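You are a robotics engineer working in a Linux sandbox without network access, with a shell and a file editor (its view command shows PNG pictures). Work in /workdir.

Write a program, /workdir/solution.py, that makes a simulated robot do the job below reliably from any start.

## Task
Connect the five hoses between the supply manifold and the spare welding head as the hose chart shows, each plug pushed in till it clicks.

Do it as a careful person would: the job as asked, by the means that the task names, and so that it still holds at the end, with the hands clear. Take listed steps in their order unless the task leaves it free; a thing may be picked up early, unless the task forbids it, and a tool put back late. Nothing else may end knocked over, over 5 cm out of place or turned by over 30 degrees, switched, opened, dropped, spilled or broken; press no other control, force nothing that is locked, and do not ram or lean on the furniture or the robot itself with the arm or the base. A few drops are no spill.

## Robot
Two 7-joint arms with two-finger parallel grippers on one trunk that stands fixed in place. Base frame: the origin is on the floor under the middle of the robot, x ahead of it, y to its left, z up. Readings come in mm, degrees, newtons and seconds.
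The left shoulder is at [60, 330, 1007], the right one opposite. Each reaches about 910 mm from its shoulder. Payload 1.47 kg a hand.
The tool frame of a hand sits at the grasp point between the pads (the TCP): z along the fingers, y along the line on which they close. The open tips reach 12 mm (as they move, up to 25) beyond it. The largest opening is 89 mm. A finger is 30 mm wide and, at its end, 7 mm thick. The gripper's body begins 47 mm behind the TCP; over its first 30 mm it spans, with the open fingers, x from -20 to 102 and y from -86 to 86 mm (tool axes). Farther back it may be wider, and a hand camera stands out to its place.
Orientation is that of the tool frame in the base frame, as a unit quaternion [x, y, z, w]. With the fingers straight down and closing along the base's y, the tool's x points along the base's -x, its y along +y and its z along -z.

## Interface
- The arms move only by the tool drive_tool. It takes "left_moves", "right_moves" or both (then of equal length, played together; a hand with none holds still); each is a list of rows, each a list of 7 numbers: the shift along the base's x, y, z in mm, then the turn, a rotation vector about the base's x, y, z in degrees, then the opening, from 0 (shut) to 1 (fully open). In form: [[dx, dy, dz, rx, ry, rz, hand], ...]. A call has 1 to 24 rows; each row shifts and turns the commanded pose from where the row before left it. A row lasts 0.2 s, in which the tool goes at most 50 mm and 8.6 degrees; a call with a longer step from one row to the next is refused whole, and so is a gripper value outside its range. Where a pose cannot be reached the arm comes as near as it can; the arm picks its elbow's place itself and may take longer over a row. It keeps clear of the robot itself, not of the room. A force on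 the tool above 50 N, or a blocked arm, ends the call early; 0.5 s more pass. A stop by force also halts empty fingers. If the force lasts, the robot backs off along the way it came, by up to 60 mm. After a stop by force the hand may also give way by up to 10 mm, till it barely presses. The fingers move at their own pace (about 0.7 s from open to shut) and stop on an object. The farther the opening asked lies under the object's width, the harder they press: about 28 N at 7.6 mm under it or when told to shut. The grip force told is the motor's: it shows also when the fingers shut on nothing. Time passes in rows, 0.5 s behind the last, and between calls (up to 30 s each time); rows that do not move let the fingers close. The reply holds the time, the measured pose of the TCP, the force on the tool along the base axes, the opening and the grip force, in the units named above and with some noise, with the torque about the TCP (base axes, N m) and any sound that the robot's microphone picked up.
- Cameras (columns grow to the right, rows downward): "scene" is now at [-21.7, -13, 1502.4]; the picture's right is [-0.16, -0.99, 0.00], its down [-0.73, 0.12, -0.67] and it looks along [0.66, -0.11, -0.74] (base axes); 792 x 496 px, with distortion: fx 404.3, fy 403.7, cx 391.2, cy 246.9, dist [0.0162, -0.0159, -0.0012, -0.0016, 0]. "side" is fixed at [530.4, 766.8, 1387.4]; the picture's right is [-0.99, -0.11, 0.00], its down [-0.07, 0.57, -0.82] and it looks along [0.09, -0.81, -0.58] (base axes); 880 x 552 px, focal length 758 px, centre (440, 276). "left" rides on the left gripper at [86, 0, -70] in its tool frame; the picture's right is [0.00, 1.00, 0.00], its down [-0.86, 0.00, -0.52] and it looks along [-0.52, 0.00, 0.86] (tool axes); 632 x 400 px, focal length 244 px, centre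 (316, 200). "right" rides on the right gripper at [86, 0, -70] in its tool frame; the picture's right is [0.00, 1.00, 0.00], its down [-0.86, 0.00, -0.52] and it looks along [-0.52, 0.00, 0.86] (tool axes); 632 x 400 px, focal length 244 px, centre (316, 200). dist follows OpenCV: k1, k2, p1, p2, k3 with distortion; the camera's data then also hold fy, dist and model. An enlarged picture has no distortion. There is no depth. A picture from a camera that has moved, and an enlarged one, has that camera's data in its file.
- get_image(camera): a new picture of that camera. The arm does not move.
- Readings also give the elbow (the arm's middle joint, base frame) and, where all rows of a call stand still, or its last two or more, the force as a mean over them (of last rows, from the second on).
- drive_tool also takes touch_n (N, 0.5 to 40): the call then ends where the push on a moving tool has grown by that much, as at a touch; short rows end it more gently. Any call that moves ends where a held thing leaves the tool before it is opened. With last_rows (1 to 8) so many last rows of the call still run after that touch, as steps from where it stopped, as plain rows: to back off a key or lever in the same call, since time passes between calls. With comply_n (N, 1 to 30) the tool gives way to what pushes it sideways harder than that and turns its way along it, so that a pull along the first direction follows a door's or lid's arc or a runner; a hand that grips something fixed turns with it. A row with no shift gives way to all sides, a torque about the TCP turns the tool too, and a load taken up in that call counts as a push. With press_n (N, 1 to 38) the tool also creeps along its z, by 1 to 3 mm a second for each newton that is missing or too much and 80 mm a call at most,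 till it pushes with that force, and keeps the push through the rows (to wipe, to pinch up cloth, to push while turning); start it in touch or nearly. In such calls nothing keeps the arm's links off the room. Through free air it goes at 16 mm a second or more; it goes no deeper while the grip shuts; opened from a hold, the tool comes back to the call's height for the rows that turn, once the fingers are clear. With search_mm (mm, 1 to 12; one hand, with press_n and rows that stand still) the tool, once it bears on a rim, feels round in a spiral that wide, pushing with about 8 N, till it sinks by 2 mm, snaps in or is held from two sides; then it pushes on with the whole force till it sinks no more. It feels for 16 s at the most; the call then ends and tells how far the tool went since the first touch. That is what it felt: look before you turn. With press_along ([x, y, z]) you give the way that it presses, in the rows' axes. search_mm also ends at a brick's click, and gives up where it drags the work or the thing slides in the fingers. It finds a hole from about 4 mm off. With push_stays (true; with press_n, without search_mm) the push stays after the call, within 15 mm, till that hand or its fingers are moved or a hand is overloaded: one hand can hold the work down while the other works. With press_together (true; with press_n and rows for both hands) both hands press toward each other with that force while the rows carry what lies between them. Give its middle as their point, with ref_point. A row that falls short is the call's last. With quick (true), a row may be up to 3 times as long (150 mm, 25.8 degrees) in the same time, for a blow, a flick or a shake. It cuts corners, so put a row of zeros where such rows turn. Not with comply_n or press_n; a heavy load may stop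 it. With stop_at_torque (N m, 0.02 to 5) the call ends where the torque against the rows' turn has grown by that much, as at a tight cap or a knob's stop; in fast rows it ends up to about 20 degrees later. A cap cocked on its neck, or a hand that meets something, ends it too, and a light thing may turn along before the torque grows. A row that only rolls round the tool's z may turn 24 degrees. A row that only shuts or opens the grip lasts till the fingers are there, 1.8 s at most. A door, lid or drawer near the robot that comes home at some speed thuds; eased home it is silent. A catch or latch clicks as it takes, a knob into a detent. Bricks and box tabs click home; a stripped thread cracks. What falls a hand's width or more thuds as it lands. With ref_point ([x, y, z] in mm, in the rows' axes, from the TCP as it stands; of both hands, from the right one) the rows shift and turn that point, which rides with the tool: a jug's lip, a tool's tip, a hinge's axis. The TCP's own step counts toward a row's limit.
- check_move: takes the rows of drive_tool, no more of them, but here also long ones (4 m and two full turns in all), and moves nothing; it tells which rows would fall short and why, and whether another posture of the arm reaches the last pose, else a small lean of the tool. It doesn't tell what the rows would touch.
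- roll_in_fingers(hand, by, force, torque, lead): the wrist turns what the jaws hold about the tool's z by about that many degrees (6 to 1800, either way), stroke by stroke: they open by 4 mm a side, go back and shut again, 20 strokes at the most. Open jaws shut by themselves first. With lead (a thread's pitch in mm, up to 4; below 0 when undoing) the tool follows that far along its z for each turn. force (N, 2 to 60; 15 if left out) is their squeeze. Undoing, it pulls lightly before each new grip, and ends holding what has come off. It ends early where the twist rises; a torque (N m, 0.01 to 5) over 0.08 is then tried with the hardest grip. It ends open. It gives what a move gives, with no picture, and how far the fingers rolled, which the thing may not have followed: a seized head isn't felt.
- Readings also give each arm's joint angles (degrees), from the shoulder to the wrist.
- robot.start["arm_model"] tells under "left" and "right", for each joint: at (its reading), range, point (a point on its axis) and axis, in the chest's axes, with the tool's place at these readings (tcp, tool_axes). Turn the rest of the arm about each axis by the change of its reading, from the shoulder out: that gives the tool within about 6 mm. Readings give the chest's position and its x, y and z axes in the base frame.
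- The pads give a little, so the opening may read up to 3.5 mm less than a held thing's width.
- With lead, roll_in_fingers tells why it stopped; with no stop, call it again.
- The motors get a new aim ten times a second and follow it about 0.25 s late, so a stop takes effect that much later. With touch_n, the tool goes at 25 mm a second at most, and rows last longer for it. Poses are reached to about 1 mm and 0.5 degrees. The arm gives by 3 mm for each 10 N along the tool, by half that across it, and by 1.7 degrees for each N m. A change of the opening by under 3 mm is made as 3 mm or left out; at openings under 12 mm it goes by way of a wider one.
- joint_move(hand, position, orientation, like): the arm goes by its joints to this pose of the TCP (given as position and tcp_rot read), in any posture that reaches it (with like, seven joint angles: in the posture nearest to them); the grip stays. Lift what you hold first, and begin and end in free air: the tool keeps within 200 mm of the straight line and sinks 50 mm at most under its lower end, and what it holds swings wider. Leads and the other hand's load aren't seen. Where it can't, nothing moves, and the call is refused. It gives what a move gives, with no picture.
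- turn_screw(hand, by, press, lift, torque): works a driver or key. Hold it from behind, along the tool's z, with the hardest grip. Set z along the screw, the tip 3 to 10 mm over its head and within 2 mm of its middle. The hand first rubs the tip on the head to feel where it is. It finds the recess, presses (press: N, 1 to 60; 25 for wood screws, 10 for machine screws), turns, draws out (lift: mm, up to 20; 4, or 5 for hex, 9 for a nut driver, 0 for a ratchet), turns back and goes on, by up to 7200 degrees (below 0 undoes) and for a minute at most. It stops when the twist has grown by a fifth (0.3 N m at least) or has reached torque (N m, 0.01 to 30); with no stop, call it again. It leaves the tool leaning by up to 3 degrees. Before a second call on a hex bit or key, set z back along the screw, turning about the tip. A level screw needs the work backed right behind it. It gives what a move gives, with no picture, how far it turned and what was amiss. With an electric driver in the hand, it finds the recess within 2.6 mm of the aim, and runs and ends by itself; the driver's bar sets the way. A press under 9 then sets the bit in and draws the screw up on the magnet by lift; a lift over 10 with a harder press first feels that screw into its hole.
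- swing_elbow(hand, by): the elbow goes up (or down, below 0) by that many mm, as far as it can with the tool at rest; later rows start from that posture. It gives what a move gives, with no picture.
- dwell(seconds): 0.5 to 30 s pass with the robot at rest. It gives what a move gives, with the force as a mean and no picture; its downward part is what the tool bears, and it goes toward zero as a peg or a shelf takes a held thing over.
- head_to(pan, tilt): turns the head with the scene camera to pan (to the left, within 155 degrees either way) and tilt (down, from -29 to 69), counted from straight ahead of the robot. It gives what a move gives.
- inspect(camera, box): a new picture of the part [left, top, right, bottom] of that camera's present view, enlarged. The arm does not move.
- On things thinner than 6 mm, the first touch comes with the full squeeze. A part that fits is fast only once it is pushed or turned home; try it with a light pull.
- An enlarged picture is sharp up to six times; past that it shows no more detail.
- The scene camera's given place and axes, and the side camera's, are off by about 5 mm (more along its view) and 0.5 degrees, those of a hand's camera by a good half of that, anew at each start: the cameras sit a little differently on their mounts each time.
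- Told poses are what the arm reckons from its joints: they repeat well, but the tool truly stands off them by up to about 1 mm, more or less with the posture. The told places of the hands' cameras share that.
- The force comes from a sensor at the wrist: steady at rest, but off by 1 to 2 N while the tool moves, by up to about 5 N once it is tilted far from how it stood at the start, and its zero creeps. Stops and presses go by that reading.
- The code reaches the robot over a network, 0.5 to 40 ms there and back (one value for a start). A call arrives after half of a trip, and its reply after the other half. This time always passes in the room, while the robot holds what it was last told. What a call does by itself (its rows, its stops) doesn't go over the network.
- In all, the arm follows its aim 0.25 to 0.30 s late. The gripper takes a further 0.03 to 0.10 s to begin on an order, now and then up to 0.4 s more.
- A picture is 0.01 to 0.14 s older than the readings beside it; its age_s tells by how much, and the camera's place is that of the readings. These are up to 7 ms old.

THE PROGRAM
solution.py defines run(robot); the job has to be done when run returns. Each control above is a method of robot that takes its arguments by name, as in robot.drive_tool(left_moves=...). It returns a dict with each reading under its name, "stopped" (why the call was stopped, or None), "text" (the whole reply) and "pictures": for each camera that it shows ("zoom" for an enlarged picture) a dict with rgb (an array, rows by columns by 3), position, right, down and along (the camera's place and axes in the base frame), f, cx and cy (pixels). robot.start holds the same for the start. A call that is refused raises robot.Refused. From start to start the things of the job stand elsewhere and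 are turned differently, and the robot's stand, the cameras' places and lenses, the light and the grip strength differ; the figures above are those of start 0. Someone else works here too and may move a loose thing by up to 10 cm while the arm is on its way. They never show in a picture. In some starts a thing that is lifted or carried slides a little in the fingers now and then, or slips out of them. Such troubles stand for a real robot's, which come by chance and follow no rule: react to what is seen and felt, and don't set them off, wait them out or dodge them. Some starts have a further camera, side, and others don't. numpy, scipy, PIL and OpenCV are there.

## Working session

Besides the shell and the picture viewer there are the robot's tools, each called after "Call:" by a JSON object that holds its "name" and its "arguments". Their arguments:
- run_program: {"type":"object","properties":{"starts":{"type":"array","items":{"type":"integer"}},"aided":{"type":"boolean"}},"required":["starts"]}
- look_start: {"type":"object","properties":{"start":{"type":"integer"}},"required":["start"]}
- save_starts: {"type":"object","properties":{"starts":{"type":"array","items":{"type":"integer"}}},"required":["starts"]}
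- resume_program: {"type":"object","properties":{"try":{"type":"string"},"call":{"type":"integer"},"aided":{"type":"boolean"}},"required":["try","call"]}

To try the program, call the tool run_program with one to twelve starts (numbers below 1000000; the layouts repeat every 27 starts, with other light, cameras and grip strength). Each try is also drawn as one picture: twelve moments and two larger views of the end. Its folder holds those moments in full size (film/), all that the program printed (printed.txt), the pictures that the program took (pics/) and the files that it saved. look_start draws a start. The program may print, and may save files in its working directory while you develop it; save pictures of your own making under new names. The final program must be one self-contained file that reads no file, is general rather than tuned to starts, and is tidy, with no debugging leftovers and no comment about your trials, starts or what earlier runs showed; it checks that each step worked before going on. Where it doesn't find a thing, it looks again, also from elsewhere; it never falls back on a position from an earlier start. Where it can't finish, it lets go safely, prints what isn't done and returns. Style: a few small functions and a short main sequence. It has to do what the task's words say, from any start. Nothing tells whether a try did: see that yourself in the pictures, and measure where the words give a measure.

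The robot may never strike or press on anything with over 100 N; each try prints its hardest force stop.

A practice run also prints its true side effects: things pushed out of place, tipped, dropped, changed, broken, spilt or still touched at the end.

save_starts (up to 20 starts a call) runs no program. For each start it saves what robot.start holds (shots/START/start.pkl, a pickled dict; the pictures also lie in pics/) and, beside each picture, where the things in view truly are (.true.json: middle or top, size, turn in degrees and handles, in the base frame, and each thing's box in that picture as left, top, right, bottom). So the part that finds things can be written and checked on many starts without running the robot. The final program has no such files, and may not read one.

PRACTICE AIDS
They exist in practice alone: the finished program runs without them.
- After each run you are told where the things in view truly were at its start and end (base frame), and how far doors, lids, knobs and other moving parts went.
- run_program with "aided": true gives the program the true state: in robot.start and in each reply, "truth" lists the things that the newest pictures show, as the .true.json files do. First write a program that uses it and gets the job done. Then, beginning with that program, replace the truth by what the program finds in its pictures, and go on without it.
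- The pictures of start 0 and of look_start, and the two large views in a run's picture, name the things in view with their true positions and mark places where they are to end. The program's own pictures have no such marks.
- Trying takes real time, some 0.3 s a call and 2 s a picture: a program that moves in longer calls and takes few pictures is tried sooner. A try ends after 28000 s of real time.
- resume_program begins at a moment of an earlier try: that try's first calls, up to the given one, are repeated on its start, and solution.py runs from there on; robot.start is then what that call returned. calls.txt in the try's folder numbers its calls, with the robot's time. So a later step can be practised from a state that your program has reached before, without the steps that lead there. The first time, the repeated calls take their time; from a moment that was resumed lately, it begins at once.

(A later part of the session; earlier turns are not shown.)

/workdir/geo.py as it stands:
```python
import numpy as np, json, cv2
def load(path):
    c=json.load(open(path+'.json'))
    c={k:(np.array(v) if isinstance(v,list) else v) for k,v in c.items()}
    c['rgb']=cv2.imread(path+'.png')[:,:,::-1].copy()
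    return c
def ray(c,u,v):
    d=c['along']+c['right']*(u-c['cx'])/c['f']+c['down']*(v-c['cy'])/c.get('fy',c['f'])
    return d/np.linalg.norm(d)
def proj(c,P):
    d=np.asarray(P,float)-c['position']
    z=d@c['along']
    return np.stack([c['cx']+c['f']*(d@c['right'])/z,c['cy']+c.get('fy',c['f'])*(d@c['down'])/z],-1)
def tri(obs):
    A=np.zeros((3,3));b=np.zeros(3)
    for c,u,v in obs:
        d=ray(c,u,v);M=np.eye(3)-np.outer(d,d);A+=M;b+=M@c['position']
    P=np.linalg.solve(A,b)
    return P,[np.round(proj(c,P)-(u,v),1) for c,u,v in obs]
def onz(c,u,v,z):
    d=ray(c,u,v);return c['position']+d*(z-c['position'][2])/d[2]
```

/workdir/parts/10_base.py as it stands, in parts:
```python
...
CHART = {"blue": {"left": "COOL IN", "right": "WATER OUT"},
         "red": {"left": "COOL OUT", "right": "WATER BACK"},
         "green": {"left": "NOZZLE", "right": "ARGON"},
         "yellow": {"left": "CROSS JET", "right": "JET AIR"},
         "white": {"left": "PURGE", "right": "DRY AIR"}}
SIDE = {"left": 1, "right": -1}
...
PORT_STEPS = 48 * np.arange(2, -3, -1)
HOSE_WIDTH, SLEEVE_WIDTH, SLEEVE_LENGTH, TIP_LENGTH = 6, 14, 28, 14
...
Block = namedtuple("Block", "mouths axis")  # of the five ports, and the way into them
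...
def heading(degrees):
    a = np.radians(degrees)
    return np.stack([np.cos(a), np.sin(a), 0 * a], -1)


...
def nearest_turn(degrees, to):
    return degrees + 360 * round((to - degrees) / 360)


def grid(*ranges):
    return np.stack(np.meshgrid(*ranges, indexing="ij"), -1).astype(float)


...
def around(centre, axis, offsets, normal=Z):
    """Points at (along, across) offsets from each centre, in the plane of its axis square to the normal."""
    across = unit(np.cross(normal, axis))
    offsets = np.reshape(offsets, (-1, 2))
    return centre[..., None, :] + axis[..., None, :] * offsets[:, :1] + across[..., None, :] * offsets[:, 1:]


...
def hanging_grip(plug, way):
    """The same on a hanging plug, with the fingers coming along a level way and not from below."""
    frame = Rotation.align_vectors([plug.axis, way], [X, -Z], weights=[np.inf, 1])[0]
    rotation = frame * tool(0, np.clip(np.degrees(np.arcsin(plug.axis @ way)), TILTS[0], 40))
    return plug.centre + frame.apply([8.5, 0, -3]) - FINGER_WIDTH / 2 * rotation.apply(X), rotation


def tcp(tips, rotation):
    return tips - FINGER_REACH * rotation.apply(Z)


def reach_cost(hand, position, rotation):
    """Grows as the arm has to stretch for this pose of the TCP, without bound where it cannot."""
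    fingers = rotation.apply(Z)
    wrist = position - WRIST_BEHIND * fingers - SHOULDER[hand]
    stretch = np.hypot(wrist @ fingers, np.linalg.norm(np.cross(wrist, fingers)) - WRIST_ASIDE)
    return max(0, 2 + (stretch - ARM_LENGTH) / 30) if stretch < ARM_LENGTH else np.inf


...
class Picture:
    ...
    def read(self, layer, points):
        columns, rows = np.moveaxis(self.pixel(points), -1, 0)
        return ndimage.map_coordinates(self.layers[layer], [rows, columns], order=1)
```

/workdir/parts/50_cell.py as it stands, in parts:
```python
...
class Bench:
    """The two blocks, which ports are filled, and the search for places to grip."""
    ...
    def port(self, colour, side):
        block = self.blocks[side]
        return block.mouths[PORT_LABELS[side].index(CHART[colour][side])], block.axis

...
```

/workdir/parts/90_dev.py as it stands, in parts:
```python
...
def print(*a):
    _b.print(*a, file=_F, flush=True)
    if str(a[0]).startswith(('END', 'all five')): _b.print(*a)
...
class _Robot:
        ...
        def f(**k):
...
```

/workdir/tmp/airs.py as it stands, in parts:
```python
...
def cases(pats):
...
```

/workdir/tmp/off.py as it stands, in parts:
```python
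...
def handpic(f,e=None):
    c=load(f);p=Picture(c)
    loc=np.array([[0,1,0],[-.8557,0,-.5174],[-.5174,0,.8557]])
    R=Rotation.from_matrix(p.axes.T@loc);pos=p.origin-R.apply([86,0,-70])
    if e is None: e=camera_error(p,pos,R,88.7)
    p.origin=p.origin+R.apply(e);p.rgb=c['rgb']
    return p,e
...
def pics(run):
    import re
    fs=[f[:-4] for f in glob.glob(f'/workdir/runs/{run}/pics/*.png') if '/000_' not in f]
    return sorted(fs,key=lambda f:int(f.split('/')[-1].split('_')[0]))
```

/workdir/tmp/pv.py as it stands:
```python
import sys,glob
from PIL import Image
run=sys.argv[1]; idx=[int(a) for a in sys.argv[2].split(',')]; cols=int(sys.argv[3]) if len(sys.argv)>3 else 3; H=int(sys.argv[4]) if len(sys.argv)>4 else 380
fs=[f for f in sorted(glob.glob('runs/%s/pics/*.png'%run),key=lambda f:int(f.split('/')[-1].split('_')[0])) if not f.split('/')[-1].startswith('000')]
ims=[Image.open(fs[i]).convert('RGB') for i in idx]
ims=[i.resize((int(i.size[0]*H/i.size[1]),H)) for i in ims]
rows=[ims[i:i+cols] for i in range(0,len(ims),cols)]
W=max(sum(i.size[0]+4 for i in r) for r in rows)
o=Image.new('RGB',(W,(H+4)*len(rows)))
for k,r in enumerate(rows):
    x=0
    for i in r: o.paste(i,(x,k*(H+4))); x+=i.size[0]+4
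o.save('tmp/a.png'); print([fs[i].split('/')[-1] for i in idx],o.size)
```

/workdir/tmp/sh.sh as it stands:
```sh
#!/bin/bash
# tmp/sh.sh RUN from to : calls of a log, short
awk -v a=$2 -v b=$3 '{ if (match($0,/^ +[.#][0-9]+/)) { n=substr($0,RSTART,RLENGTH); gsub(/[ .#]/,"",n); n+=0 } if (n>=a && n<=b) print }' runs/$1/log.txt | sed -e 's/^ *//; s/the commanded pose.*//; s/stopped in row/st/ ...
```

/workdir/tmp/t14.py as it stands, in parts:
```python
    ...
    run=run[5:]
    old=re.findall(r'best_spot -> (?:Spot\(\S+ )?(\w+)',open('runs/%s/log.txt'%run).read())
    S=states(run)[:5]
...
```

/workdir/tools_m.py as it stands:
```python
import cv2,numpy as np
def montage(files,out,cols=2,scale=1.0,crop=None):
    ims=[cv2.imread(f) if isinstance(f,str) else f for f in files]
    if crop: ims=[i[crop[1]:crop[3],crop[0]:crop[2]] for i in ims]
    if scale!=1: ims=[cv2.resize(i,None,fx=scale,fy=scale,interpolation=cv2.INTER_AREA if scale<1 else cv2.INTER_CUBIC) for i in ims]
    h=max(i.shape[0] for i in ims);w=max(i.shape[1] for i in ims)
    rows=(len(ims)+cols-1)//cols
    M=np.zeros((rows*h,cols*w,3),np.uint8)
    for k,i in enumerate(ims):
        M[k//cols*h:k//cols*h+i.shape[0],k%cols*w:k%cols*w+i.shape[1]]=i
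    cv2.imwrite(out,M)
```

View /workdir/tmp/a.png

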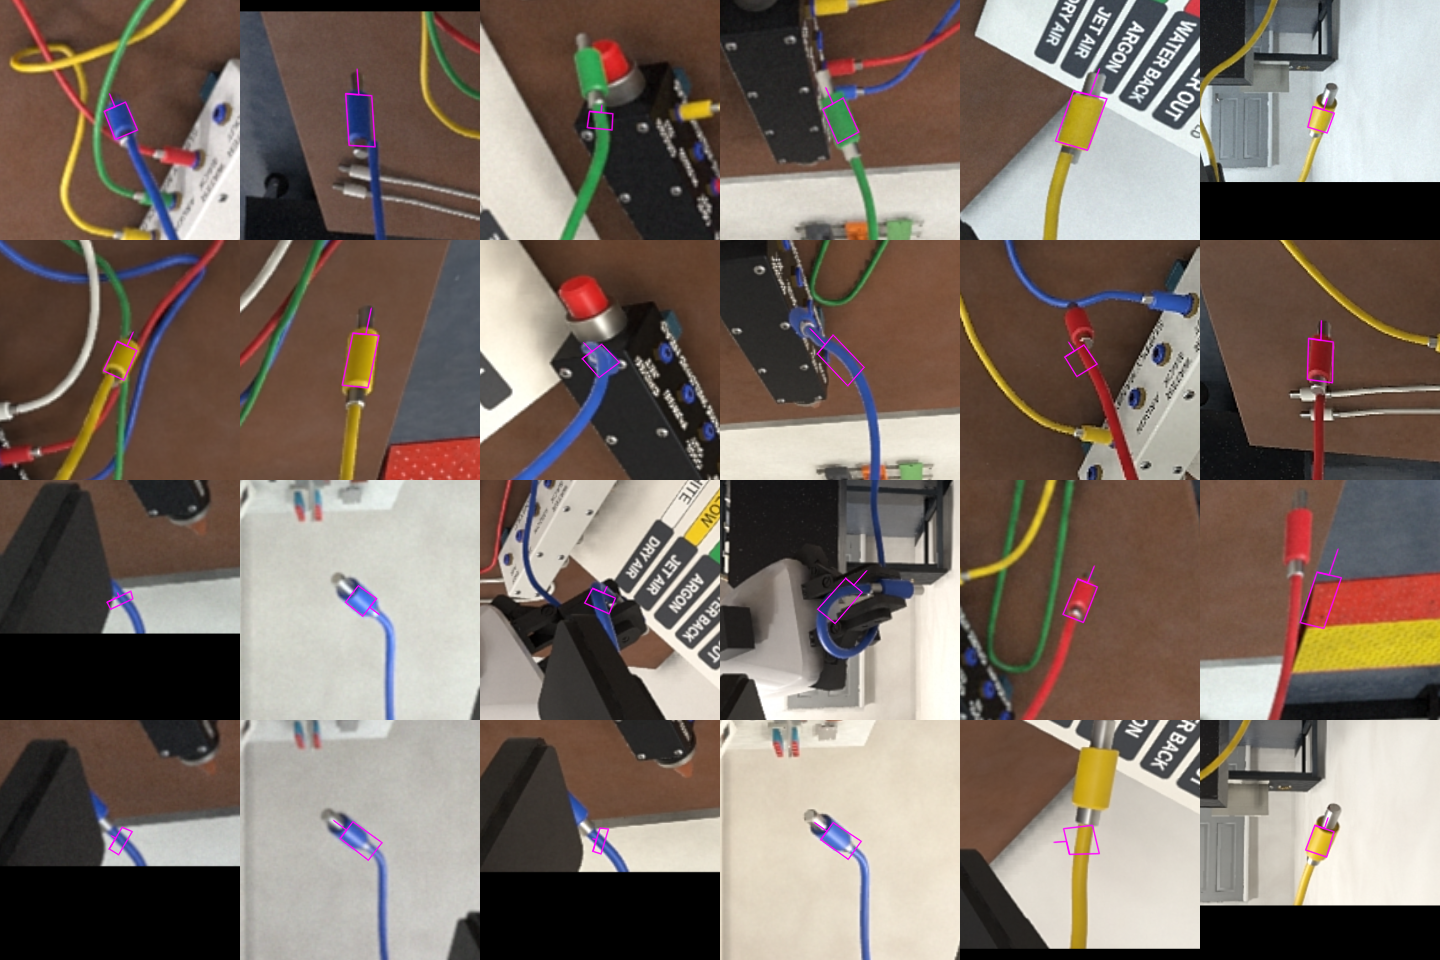

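```bash
cd /workdir && cat > tmp/t21.py <<'E'
import sys;sys.path.insert(0,'/workdir/tmp')
from airs import *
C=[c for c in cases('031,032,033,034,035'.split(',')) if c['kind']=='air' and c['used']]
print(len(C))
for c in C:
    s=SIDE[c['hand']];way=heading(-80*s);p=c['plug'];tips,R=hanging_grip(p,way);f=R.apply(Z)
    a,b=p.axis@way,f@np.cross(Z,way)*s
    x,y=R.as_quat()[:2];az=nearest_turn(2*np.degrees(np.arctan2(y,x)),100*s)*s
    if a>0.7 or abs(b)>0.3 or f[2]>0.2 or p.centre[2]<895 or f[2]<-0.8 or az>150:
        L=open('runs/%s/log.txt'%c['run']).read();i=L.index('#%d t'%c['call']);n=re.findall(r'n1 d\[0. 0. 0.\].*gap(\S+) q(\[.*?\])',L[i:])[0]
        print(c['run'],c['call'],c['col'],'z%.0f away%.2f side%.2f fz%.2f az%.0f reach%.1f'%(p.centre[2],a,b,f[2],az,reach_cost(c['hand'],tcp(tips,R),R)),*n)
E
python3 tmp/t21.py
```

```text
531
031_start0 61 blue z1009 away-0.66 side0.64 fz-0.48 az81 reach0.0 13.9 [21, 17, 13, 101, 124, -2, -13]
031_start4 218 blue z988 away-0.75 side0.78 fz-0.39 az81 reach0.0 14.0 [-84, -44, 110, 105, 144, 12, 1]
031_start4 239 blue z983 away0.98 side-0.07 fz-0.62 az-77 reach0.0 13.6 [-3, 8, 24, 118, 63, 49, -99]
032_start30 90 blue z1016 away-0.71 side0.68 fz-0.49 az83 reach0.0 14.0 [-6, 18, 42, 120, 37, -19, 68]
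032_start33 345 blue z858 away0.02 side0.06 fz-0.17 az83 reach0.0 13.9 [-23, 74, 70, 95, 61, 14, 20]
032_start34 123 yellow z927 away-0.39 side-0.38 fz-0.42 az123 reach0.0 13.9 [-134, -54, 130, 77, 99, 99, 108]
033_start42 144 red z943 away-0.98 side0.96 fz0.27 az99 reach0.0 45.2 [-9, 69, 41, 22, 31, 107, 81]
033_start58 197 blue z988 away0.59 side-0.00 fz0.00 az197 reach0.0 44.8 [-6, 58, 47, 22, 9, 102, 104]
033_start58 227 blue z988 away0.81 side0.23 fz-0.05 az216 reach0.0 44.4 [-171, -56, 133, 23, 88, 119, 91]
033_start58 314 blue z941 away-0.54 side-0.66 fz-0.26 az132 reach0.0 14.0 [6, 42, 7, 84, 62, 95, 126]
033_start58 348 blue z943 away-0.48 side-0.62 fz-0.19 az137 reach0.0 13.6 [-10, 45, 28, 86, 54, 87, 131]
033_start58 386 blue z939 away-0.43 side-0.57 fz-0.23 az137 reach0.0 14.0 [-138, -48, 133, 90, 94, 116, 118]
033_start58 461 blue z923 away0.74 side0.05 fz0.13 az126 reach0.0 14.0 [-140, -53, 151, 90, 136, 88, 67]
034_start56 375 white z961 away-0.91 side0.51 fz-0.83 az97 reach0.0 0.0 [3, 21, 34, 103, -43, 34, 160]
034_start57 150 blue z854 away-0.54 side-0.64 fz-0.29 az130 reachinf 44.8 [-3, 83, 56, 25, 10, 97, 143]
034_start57 169 blue z855 away-0.40 side-0.45 fz-0.37 az128 reach0.4 14.1 [16, 56, -2, 69, 71, 82, 112]
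034_start57 235 blue z855 away-0.40 side-0.45 fz-0.37 az127 reach0.4 13.6 [-6, 62, 37, 71, 40, 66, 121]
034_start57 313 blue z952 away-0.18 side-0.30 fz-0.23 az137 reach0.0 14.1 [-133, -55, 128, 82, 115, 102, 116]
034_start61 125 yellow z1028 away-0.33 side0.35 fz-0.38 az75 reach0.0 14.0 [-18, 23, 40, 102, 79, 28, 24]
034_start70 324 green z973 away-0.48 side0.39 fz-0.53 az83 reach0.0 14.0 [-17, 25, 47, 108, 73, 12, 34]
034_start73 132 yellow z860 away-0.79 side0.50 fz-0.75 az92 reach0.0 0.0 [25, 34, 4, 105, 8, -1, 111]
034_start85 91 blue z988 away-0.49 side0.63 fz-0.20 az64 reach0.0 14.1 [-26, 75, 87, 118, 19, -50, 17]
034_start85 207 blue z1047 away0.46 side-0.00 fz0.00 az188 reach0.0 13.7 [-23, 32, 40, 102, 89, 60, 136]
034_start85 365 blue z921 away-0.82 side0.89 fz0.24 az71 reach0.0 45.1 [-6, 73, 57, 22, 15, 98, 86]
034_start85 384 blue z926 away0.71 side0.03 fz0.09 az120 reach0.0 13.7 [-132, -57, 137, 92, 140, 94, 69]
034_start112 77 blue z994 away-0.46 side0.59 fz-0.21 az63 reach0.0 13.9 [-28, 70, 85, 118, 19, -44, 23]
034_start112 101 blue z983 away0.87 side-0.18 fz0.31 az56 reach0.0 8.7 [-41, 56, 59, 112, 75, 67, 1]
035_start31 77 blue z992 away-0.75 side0.87 fz0.01 az70 reach0.0 45.1 [-11, 65, 55, 24, 19, 104, 91]
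035_start31 115 blue z988 away-0.79 side0.79 fz-0.42 az84 reach0.0 13.9 [-98, -32, 124, 123, -2, -25, 133]
035_start31 178 blue z996 away0.98 side0.00 fz-0.61 az-80 reach0.0 45.1 [-8, 54, 56, 27, -4, 105, 97]
035_start31 258 blue z984 away0.94 side0.38 fz-0.35 az252 reach0.0 13.9 [-2, 17, 17, 138, -53, -48, -33]
035_start34 127 yellow z1034 away-0.33 side0.34 fz-0.39 az76 reach0.0 13.9 [-27, 26, 50, 101, 71, 26, 29]
035_start46 122 yellow z975 away-0.94 side0.99 fz0.06 az92 reach0.0 44.8 [-7, 64, 42, 22, 26, 97, 92]
035_start57 241 yellow z992 away-0.83 side0.12 fz-0.92 az98 reach0.0 14.1 [-7, 27, 34, 85, 0, 54, 119]
035_start58 77 blue z992 away-0.56 side0.69 fz-0.19 az65 reach0.0 13.6 [7, 20, 26, 109, 175, 27, -84]
035_start58 108 blue z985 away0.95 side-0.21 fz-0.47 az-66 reach0.0 14.0 [-16, 17, 32, 112, 64, 61, -90]
035_start58 143 blue z971 away0.86 side-0.15 fz0.29 az63 reach0.0 12.4 [-27, 41, 40, 116, 91, 80, 1]
035_start85 77 blue z988 away-0.72 side0.84 fz-0.08 az71 reach0.0 14.1 [10, 46, 38, 112, 19, -66, 59]
035_start85 103 blue z997 away0.98 side-0.01 fz-0.61 az-79 reach0.0 0.0 [0, 8, 21, 116, 64, 46, -102]
035_start85 124 blue z999 away0.98 side-0.02 fz-0.61 az-79 reach0.0 0.0 [-22, 10, 45, 116, 60, 44, -99]
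035_start85 167 blue z996 away0.98 side-0.02 fz-0.61 az-79 reach0.0 0.0 [-20, 10, 43, 117, 60, 44, -99]
035_start85 189 blue z996 away0.82 side0.24 fz-0.09 az225 reach0.0 44.8 [-2, 52, 30, 22, 15, 123, 88]
035_start85 208 blue z865 away0.98 side-0.04 fz-0.61 az-78 reach0.0 0.0 [-46, 59, 72, 125, -18, 13, -57]
035_start85 230 blue z995 away0.90 side-0.41 fz-0.07 az-23 reach0.0 0.0 [-19, 34, 37, 105, 72, 75, -49]
035_start85 284 blue z1096 away0.71 side0.03 fz0.09 az119 reach0.0 4.1 [-17, 27, 32, 100, 97, 66, 70]
035_start85 395 blue z970 away-0.81 side0.13 fz-0.90 az98 reach0.0 4.8 [-4, 35, 41, 82, -10, 49, 131]
035_start85 421 blue z1100 away-0.76 side-0.42 fz-0.77 az107 reachinf 44.8 [-11, 49, 60, 27, 0, 98, 130]
035_start85 486 blue z987 away-0.65 side0.49 fz-0.62 az87 reach0.0 14.1 [1, 21, 33, 111, 28, 1, 85]
035_start85 511 blue z1016 away0.94 side-0.41 fz-0.27 az-45 reach0.0 13.7 [-48, 79, 91, 106, -9, 48, -18]
035_start88 133 yellow z1032 away-0.68 side0.66 fz-0.48 az82 reach0.0 13.9 [-6, 22, 42, 99, 99, -10, 2]
035_start111 84 blue z955 away-0.22 side-0.33 fz-0.26 az135 reach0.0 13.5 [-22, 57, 59, 86, 37, 51, 127]
035_start139 77 blue z985 away-0.51 side0.65 fz-0.19 az64 reach0.0 13.9 [-17, 50, 62, 122, 5, -49, 57]
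035_start139 108 blue z988 away0.95 side-0.46 fz0.28 az9 reach0.0 6.1 [-44, 83, 77, 100, 33, 62, 0]
035_start139 135 blue z989 away0.95 side-0.32 fz-0.40 az-58 reach0.0 13.9 [-20, 24, 36, 106, 59, 66, -76]
035_start139 167 blue z986 away0.94 side-0.50 fz-0.05 az-25 reach0.0 13.9 [-44, 73, 78, 99, 20, 60, -20]
035_start139 864 blue z1030 away-0.95 side0.99 fz-0.02 az94 reach0.0 13.6 [25, 34, 27, 120, 51, -82, 58]
035_start139 1028 blue z951 away-0.71 side0.67 fz-0.51 az84 reach0.0 13.6 [4, 33, 52, 115, 55, -40, 51]
```

```bash
cd /workdir && W=200 tmp/sh.sh 035_start139 186 221 | grep -v -E "dwell" | cut -c1-190; W=200 tmp/sh.sh 035_start139 388 440 | grep -E "Spot|RAISE|T4|inspect|get_im" | cut -c1-170
```

```text
.186 inspect left p39 [('b',[690,267,799],84),('b',[682,-64,797],87)]
#186 t428 fit_sleeve -> Plug([684.2 267.2 798.3] yaw0.2 pitch-0.2 0.25) ERR [ 0.2 0.3 -0.7] tilt 84
#186 t428 recheck_plug -> Plug([10.1 0. 17.3] yaw-0 pitch40 0.90) 
.187 t430 l n4 d[ 11.8 1.4 -10. ] -> [671.5,268.1,799.2] F[-1.8,-1.2,-0.1] gap13.9 
.188 t431 l n3 d[4.2 0.5 0.2] -> [674.4,268.5,798.2] F[-4.8,-1.3,-1.4] gap13.9 
.189 t434 l n14 d[14. 0.1 0. ] T9 -> [681.4,268.6,797.5] F[-3,-1.6,-3.4] gap13.9 ['st 12 (left hand): TOUCH; 
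.190 t436 l n8 d[0. 0. 0.] P29 -> [682,268.1,798.1] F[-29.9,1.3,-0.5] gap13.9 
.191 t438 l n8 d[0. 0. 0.] P29 -> [682.7,267.7,800.8] F[-29.4,0.5,-1.2] gap13.9 
.192 t440 l n8 d[0. 0. 0.] P29 -> [681.9,267.6,795] F[-29.1,0.7,-1.1] gap13.9 
.193 t442 l n8 d[0. 0. 0.] P29 -> [685.3,267.1,805.7] F[-29,0.4,-0.3] gap13.9 
.194 t444 l n8 d[0. 0. 0.] P29 -> [695.6,266.5,801.9] F[-32.7,1.6,8.2] gap13.9 
.195 t447 l n8 d[0. 0. 0.] P29 -> [697.4,266.3,806] F[-33.2,0.5,5.3] gap13.9 
.196 t449 l n8 d[0. 0. 0.] P1 -> [693,269,801.7] F[-2,-1.5,0.1] gap13.9 
#196 t449 push_home -> False 
.197 t450 l n1 d[0. 0. 0.] -> [693,269,801.7] F[-1.8,-1.5,-0.5] gap24.5 
.198 t454 l n9 d[-58.1 0.1 68.7] T7 -> [635,269.5,869.6] F[-2.2,-1.7,-0.4] gap24.5 
.199 t455 l n2 d[ 0. 0. 30.4] -> [634.7,268.9,899.6] F[-2.2,-1.2,-0.1] gap24.5 
.200 t458 l n10 d[-294.7 211.1 100.4] -> [340,479.6,1000.6] F[-0.3,-0.1,-0.8] gap88.4 
.201 t462 joint_move left 
.203 inspect right p40 [('b',[706,274,759],36),('b',[682,-64,797],87)]
#203 t463 fit_sleeve -> Plug([675.8 -64.3 795.6] yaw0.3 pitch-0 1.00) ERR [-0.2 -0.3 -1.4] tilt 87
#203 t463 recheck_plug -> Plug([ 7.4 0.4 21.3] yaw0 pitch11.9 1.00) 
.204 t464 r n3 d[14.7 0.7 -0. ] -> [679,-63.9,816.2] F[0.1,0.9,-0.1] gap13.6 
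.205 t465 r n3 d[4.7 0.5 0.2] -> [684,-63.5,816.7] F[0.1,0.8,-0.1] gap13.6 
.206 t467 r n14 d[14. -0. 0.] T9 -> [686.4,-63.5,816.1] F[0,0.9,-0.3] gap13.6 ['st 7 (right hand): TOUCH; 
.207 t472 r n2 d[0. 0. 0.] P12 -> [694.2,-64,820.1] F[-0.5,1.4,-1] gap13.6 ['the right tool went since the first touch: [7.6,-0.3,4]','st 2 (right hand): it sank and bears again,or is held f
.208 t474 r n8 d[0. 0. 0.] P29 -> [695.9,-63.3,820.4] F[-30.9,-7.3,5] gap13.9 
.209 t477 r n8 d[0. 0. 0.] P29 -> [698.4,-63.4,821.2] F[-31.3,-6.6,3] gap13.9 
.210 t479 r n8 d[0. 0. 0.] P29 -> [702,-63.5,817.3] F[-32.1,-7,2.1] gap13.9 ['heard: snap']
.211 t481 r n8 d[0. 0. 0.] P25 -> [703.1,-63.5,818.7] F[-27.7,-6.1,1.3] gap13.9 
.212 t483 r n8 d[0. 0. 0.] P1 -> [702.6,-63.9,818.2] F[-1.5,1.4,-9.2] gap13.6 
#212 t483 push_home -> True 
.213 t486 r n1 d[0. 0. 0.] -> [702.8,-63.9,817.6] F[0.2,0.6,-0.3] gap24.8 
.214 t490 r n10 d[-15.3 0.1 88.7] T7 -> [688,-63.8,910.7] F[-0.1,0.9,-0.2] gap24.8 
.215 t493 r n14 d[-348. -416.2 89.3] -> [338.9,-480,1000] F[-0.3,0.7,-0.5] gap88.4 
.216 t496 l n11 d[ 315.1 -259.3 -106.4] -> [654.7,220.7,893.7] F[-1.7,-1.1,0] gap88.4 
.218 inspect left p41 [('b',[704,278,760],29)]
#218 t497 seat_gap -> 0.8000000000001286 
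.219 t501 l n11 d[-314.2 259.8 106.5] -> [341,479.7,1000.6] F[0.1,-0.1,-1] gap88.4 
.220 inspect scene p42 [('b',[704,278,760],29)]
.221 inspect scene p43 [('b',[704,278,760],29)]
#221 t501 best_spot -> Spot(0 yellow left->plug [534. -18.] az68 tilt12 Plug([536. -14. 747.] yaw67.5 pitch0 1.05)) hang520 covered ['green']
.388 inspect scene p71 [('b',[704,278,760],29)]
#388 t919 best_spot -> Spot(26.7 green left->HOSE [644. 210.] az-112 tilt8 None) hang413 covered ['blue','green','yellow']
.391 get_image left p72 [('b',[704,278,760],29)]
#391 t923 confirm_spot -> Spot(26.3 green left->HOSE [660. 118.] az-119 tilt15 None) hang475 
.394 t932 l n24 d[ -0.4 0.2 -50.9] T4 -> [654.1,117.4,814.5] F[-2.4,-0.1,1.5] gap25.2 ['st 4 (left hand): TOUCH; 
#394 t932 RAISE something lies under the left hand
.399 inspect scene p73 [('b',[704,278,760],29),('y',[718,124,797],92)]
.400 inspect scene p74 [('b',[704,278,760],29),('y',[718,124,797],92)]
#400 t942 best_spot -> Spot(26.6 green left->HOSE [640. 200.] az-105 tilt8 None) hang421 covered ['blue','green','yellow']
.403 get_image left p75 [('b',[704,278,760],29),('y',[718,124,797],92)]
#403 t947 confirm_spot -> Spot(29.8 green left->HOSE [634. 190.] az-113 tilt0 None) hang432 
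.406 t958 l n24 d[ 0.1 0.6 -49.6] T4 -> [635,189.8,771.4] F[-0.3,0,1.8] gap25.2 ['st 16 (left hand): TOUCH; 
#406 t958 RAISE something lies under the left hand
.413 inspect scene p76 [('b',[704,278,760],29),('y',[718,124,797],92)]
.414 inspect scene p77 [('b',[704,278,760],29),('y',[718,124,797],92)]
#414 t973 best_spot -> Spot(30 green left->HOSE [644. 208.] az-112 tilt8 None) hang412 covered ['blue','green','yellow']
.417 get_image left p78 [('b',[704,278,760],29),('y',[718,124,797],92)]
#417 t978 confirm_spot -> Spot(29.3 green left->HOSE [660. 120.] az-119 tilt15 None) hang471 
.420 t987 l n24 d[ -0.4 0. -50.2] T4 -> [653.9,119,814] F[-2.7,0.2,1.5] gap24.8 ['st 3 (left hand): TOUCH; 
#420 t987 RAISE something lies under the left hand
.425 inspect scene p79 [('b',[704,278,760],29),('y',[717,124,797],92)]
.426 inspect scene p80 [('b',[704,278,760],29),('y',[717,124,797],92)]
#426 t997 best_spot -> Spot(30.7 green left->HOSE [644. 208.] az-112 tilt8 None) hang414 covered ['blue','green','yellow']
.429 get_image left p81 [('b',[704,278,760],29),('y',[717,124,797],92)]
#429 t1002 confirm_spot -> Spot(31.9 green left->HOSE [630. 180.] az-120 tilt0 None) hang446 
.432 t1012 l n24 d[ 0. 0.1 -49.9] T4 -> [630.8,178.9,775.1] F[0,0.3,1.2] gap25.2 ['st 13 (left hand): TOUCH; 
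#432 t1012 RAISE something lies under the left hand
.439 inspect scene p82 [('b',[704,278,760],29),('r',[718,220,797],92),('y',[717,124,797],92)]
.440 inspect scene p83 [('b',[704,278,760],29),('r',[718,220,797],92),('y',[717,124,797],92)]
#440 t1027 best_spot -> Spot(2 white right->plug [ 589. -401.] az-165 tilt12 Plug([ 584. -402. 747.] yaw-165 pitch0 1.05)) hang520 covered ['blue','green','yellow']
```

```bash
cd /workdir && cat > tmp/t22.py <<'E'
import re,glob,collections
k=collections.Counter()
for run in sorted(sum((glob.glob('runs/03%d_start*'%a) for a in range(1,6)),[])):
    L=open(run+'/log.txt').read().split('\n');pitch=None
    for i,l in enumerate(L):
        m=re.search(r'recheck_plug -> Plug\(\[(.*?)\] yaw\S+ pitch(\S+)',l)
        if m: pitch=float(m[2]);c=m[1]
        if 'push_home ->' in l and pitch is not None:
            b='<15' if pitch<15 else '<27' if pitch<27 else '<35' if pitch<35 else '40'
            k[b,'True' in l]+=1
            if 'False' in l:
                g=next((x for x in L[i:] if 'seat_gap' in x),'')
                gap=re.findall(r'gap(\S+)',L[i-1])
                print(run[5:],l.split()[0],'pitch',pitch,c,'fingers',gap,'seen',g.split('->')[-1][:6])
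            pitch=None
print(sorted(k.items()))
E
python3 tmp/t22.py; python3 tmp/pv.py 035_start139 41,39 2; grep -n "slack\|roll" parts/[0-8]*.py | grep -v "np.inf" | cut -c1-150
```

```text
031_start16 #364 pitch 13.9 -1.2 -0.1 22.  fingers ['13.9'] seen  2.600
031_start22 #164 pitch 29.7  6.8 -0.2 19.2 fingers ['13.7'] seen  None 
031_start22 #395 pitch 8.9  8.6 -0.2 29.8 fingers ['13.7'] seen  None 
032_start30 #293 pitch 11.9  7.1  0.2 20.8 fingers ['13.7'] seen  None 
032_start33 #240 pitch 25.2  5.9  0.1 24.7 fingers ['13.9'] seen  None 
032_start36 #358 pitch 11.8  7.2 -0.1 24.1 fingers ['13.6'] seen  None 
032_start36 #373 pitch 11.1 -0.   0.3 20.4 fingers ['13.9'] seen  None 
032_start37 #342 pitch 11.6  6.5 -0.2 23.5 fingers ['14.0'] seen  2.800
032_start38 #162 pitch 11.7  8.6 -0.5 24.  fingers ['13.9'] seen  None 
032_start39 #374 pitch 12.1  1.3 -1.6 18.  fingers ['14.0'] seen  3.200
032_start50 #294 pitch 11.9  8.2  0.9 22.5 fingers ['13.7'] seen  None 
033_start51 #332 pitch 11.9 11.1 -1.3 24.8 fingers ['13.4'] seen  None 
033_start52 #331 pitch 12.1 10.2  0.5 27.  fingers ['14.0'] seen  None 
033_start52 #345 pitch 12.2 10.9  0.8 25.5 fingers ['13.7'] seen  None 
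033_start58 #421 pitch 39.4 10.1 -0.7 22.4 fingers ['13.2'] seen  None 
034_start71 #364 pitch 12.1  5.2  0.6 22.1 fingers ['14.0'] seen  None 
034_start71 #474 pitch 11.8 -2.2  0.6 17.4 fingers ['14.0'] seen  3.800
034_start73 #629 pitch 33.8  8.3  0.1 19.1 fingers ['0.0'] seen  None 
034_start79 #462 pitch 14.9  2.2 -0.2 22.4 fingers ['14.1'] seen  1.599
034_start85 #578 pitch 12.2  1.5  0.1 16.7 fingers ['13.7'] seen  None 
035_start111 #213 pitch 12.3  4.9  0.2 23.6 fingers ['14.0'] seen  None 
035_start139 #196 pitch 40.0 10.1  0.  17.3 fingers ['13.9'] seen  0.800
035_start139 #497 pitch 12.1  5.5 -0.3 20.6 fingers ['13.6'] seen  None 
035_start139 #1057 pitch 12.1  5.2 -0.5 22.3 fingers ['13.6'] seen  None 
035_start31 #350 pitch 12.1  5.2  0.3 21.5 fingers ['13.9'] seen  None 
035_start46 #677 pitch 12.0  6.1 -0.  21.8 fingers ['13.6'] seen  None 
035_start57 #287 pitch 11.7  3.1 -0.2 18.9 fingers ['14.1'] seen  None 
035_start88 #186 pitch 12.2  6.3 -0.4 22.9 fingers ['13.6'] seen  None 
[(('40', False), 2), (('40', True), 5), (('<15', False), 23), (('<15', True), 558), (('<27', False), 1), (('<27', True), 18), (('<35', False), 2), (('<35', True), 8)]
['257_zoom.png', '223_zoom.png'] (1208, 384)
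parts/10_base.py:119:def tool(azimuth=0, tilt=0, roll=0):
parts/10_base.py:121:    return turn(Z, azimuth) * turn(X, roll) * turn(Y, -tilt) * turn(X, 180)
parts/20_ports.py:26:    rows = sum(np.roll(spots, round(step / 1.5), 1) for step in PORT_STEPS) * (side * points[..., 1] > 0)
parts/40_arm.py:18:def move(poses, step=40, slack=6, **options):
parts/40_arm.py:25:        if reply["stopped"] or np.linalg.norm(position - arm.position) > slack:
parts/40_arm.py:31:    move(poses, step=10, slack=slack, touch_n=7)
```

View /workdir/tmp/a.png

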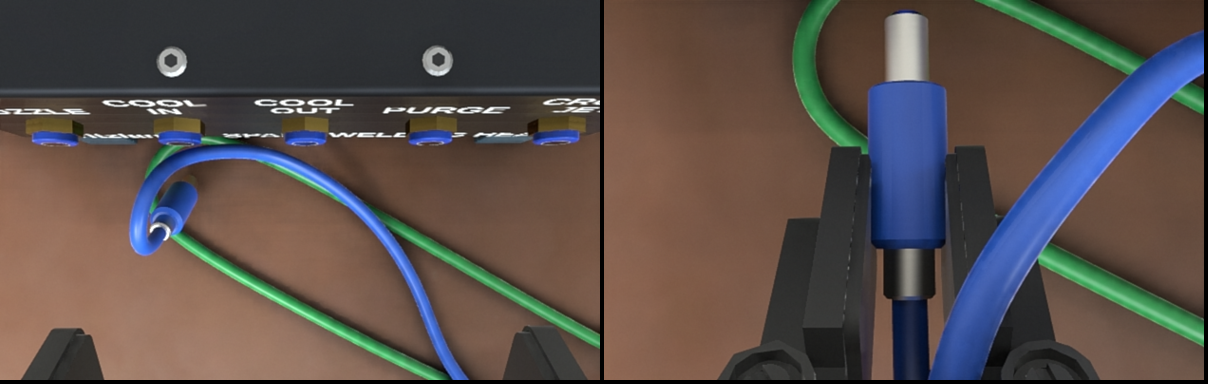

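```bash
cd /workdir && cat > tmp/t23.py <<'E'
import sys,re;sys.path.insert(0,'/workdir/tmp')
from off import *
def sg(picture, colour, mouth, axis):
    view = picture.origin - mouth
    backs = around(mouth - SLEEVE_LENGTH * axis, axis, grid(np.arange(-13, 3, 0.2), np.arange(-3, 3.1, 0.5)), view)
    body, inside, outside = (picture.read(colour, around(backs, axis, grid(along, [-5.7, 5.7]), view)).mean(-1)
                             for along in ([6, 11, 16, 21], [0.3, 0.7, 1.5, 3], [-0.3, -0.7, -1.5, -3]))
    scores = body * (inside - outside);i=scores.argmax()
    return scores.max(),body[i],(mouth - backs[i]) @ axis - SLEEVE_LENGTH
out=[]
for run in sorted(sum((glob.glob('runs/03%d_start*'%a) for a in range(2,6)),[])):
    L=open(run+'/log.txt').read().split('\n');fs=pics(run[5:])
    ce=[np.array(re.search(r'\[(.*?)\]',l)[1].split(),float) for l in L if 'camera_error ->' in l]
    B=[re.search(r'Block\(\[(.*?)\] yaw (\S+)\)',l) for l in L if 'fit_ports -> Block' in l][:2]
    blocks={h:Block(np.array(b[1].split(),float)+PORT_STEPS[:,None]*heading(float(b[2])+90),heading(float(b[2]))) for h,b in zip(SIDE,B)}
    bench=Bench(blocks)
    for i,l in enumerate(L):
        m=re.search(r'\.(\d+) inspect (left|right) p(\d+) ?(.*)',l)
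        if m and 'seat_gap' in L[i+1]:
            p=handpic(fs[int(m[3])],ce[0] if m[2]=='left' else ce[-1])[0]
            for col in CHART: out.append((run[5:],m[1],m[2],col,*sg(p,col,*bench.port(col,m[2]))))
s=np.array([o[4] for o in out]);print(np.histogram(s,np.arange(0,1.01,.1))[0])
for o in sorted(out,key=lambda o:o[4]):
    if 0.12<o[4]<0.62: print(*o[:4],'%.2f %.2f %.1f'%o[4:])
E
python3 tmp/t23.py
```

```text
[ 66   1   1   1   1   0   1  12  23 504]
033_start52 353 right green 0.18 0.38 1.2
035_start88 205 left yellow 0.25 0.50 10.8
035_start139 515 left blue 0.36 0.62 0.4
035_start139 218 left blue 0.46 0.62 0.8
035_start58 580 right white 0.61 0.72 -1.0
```

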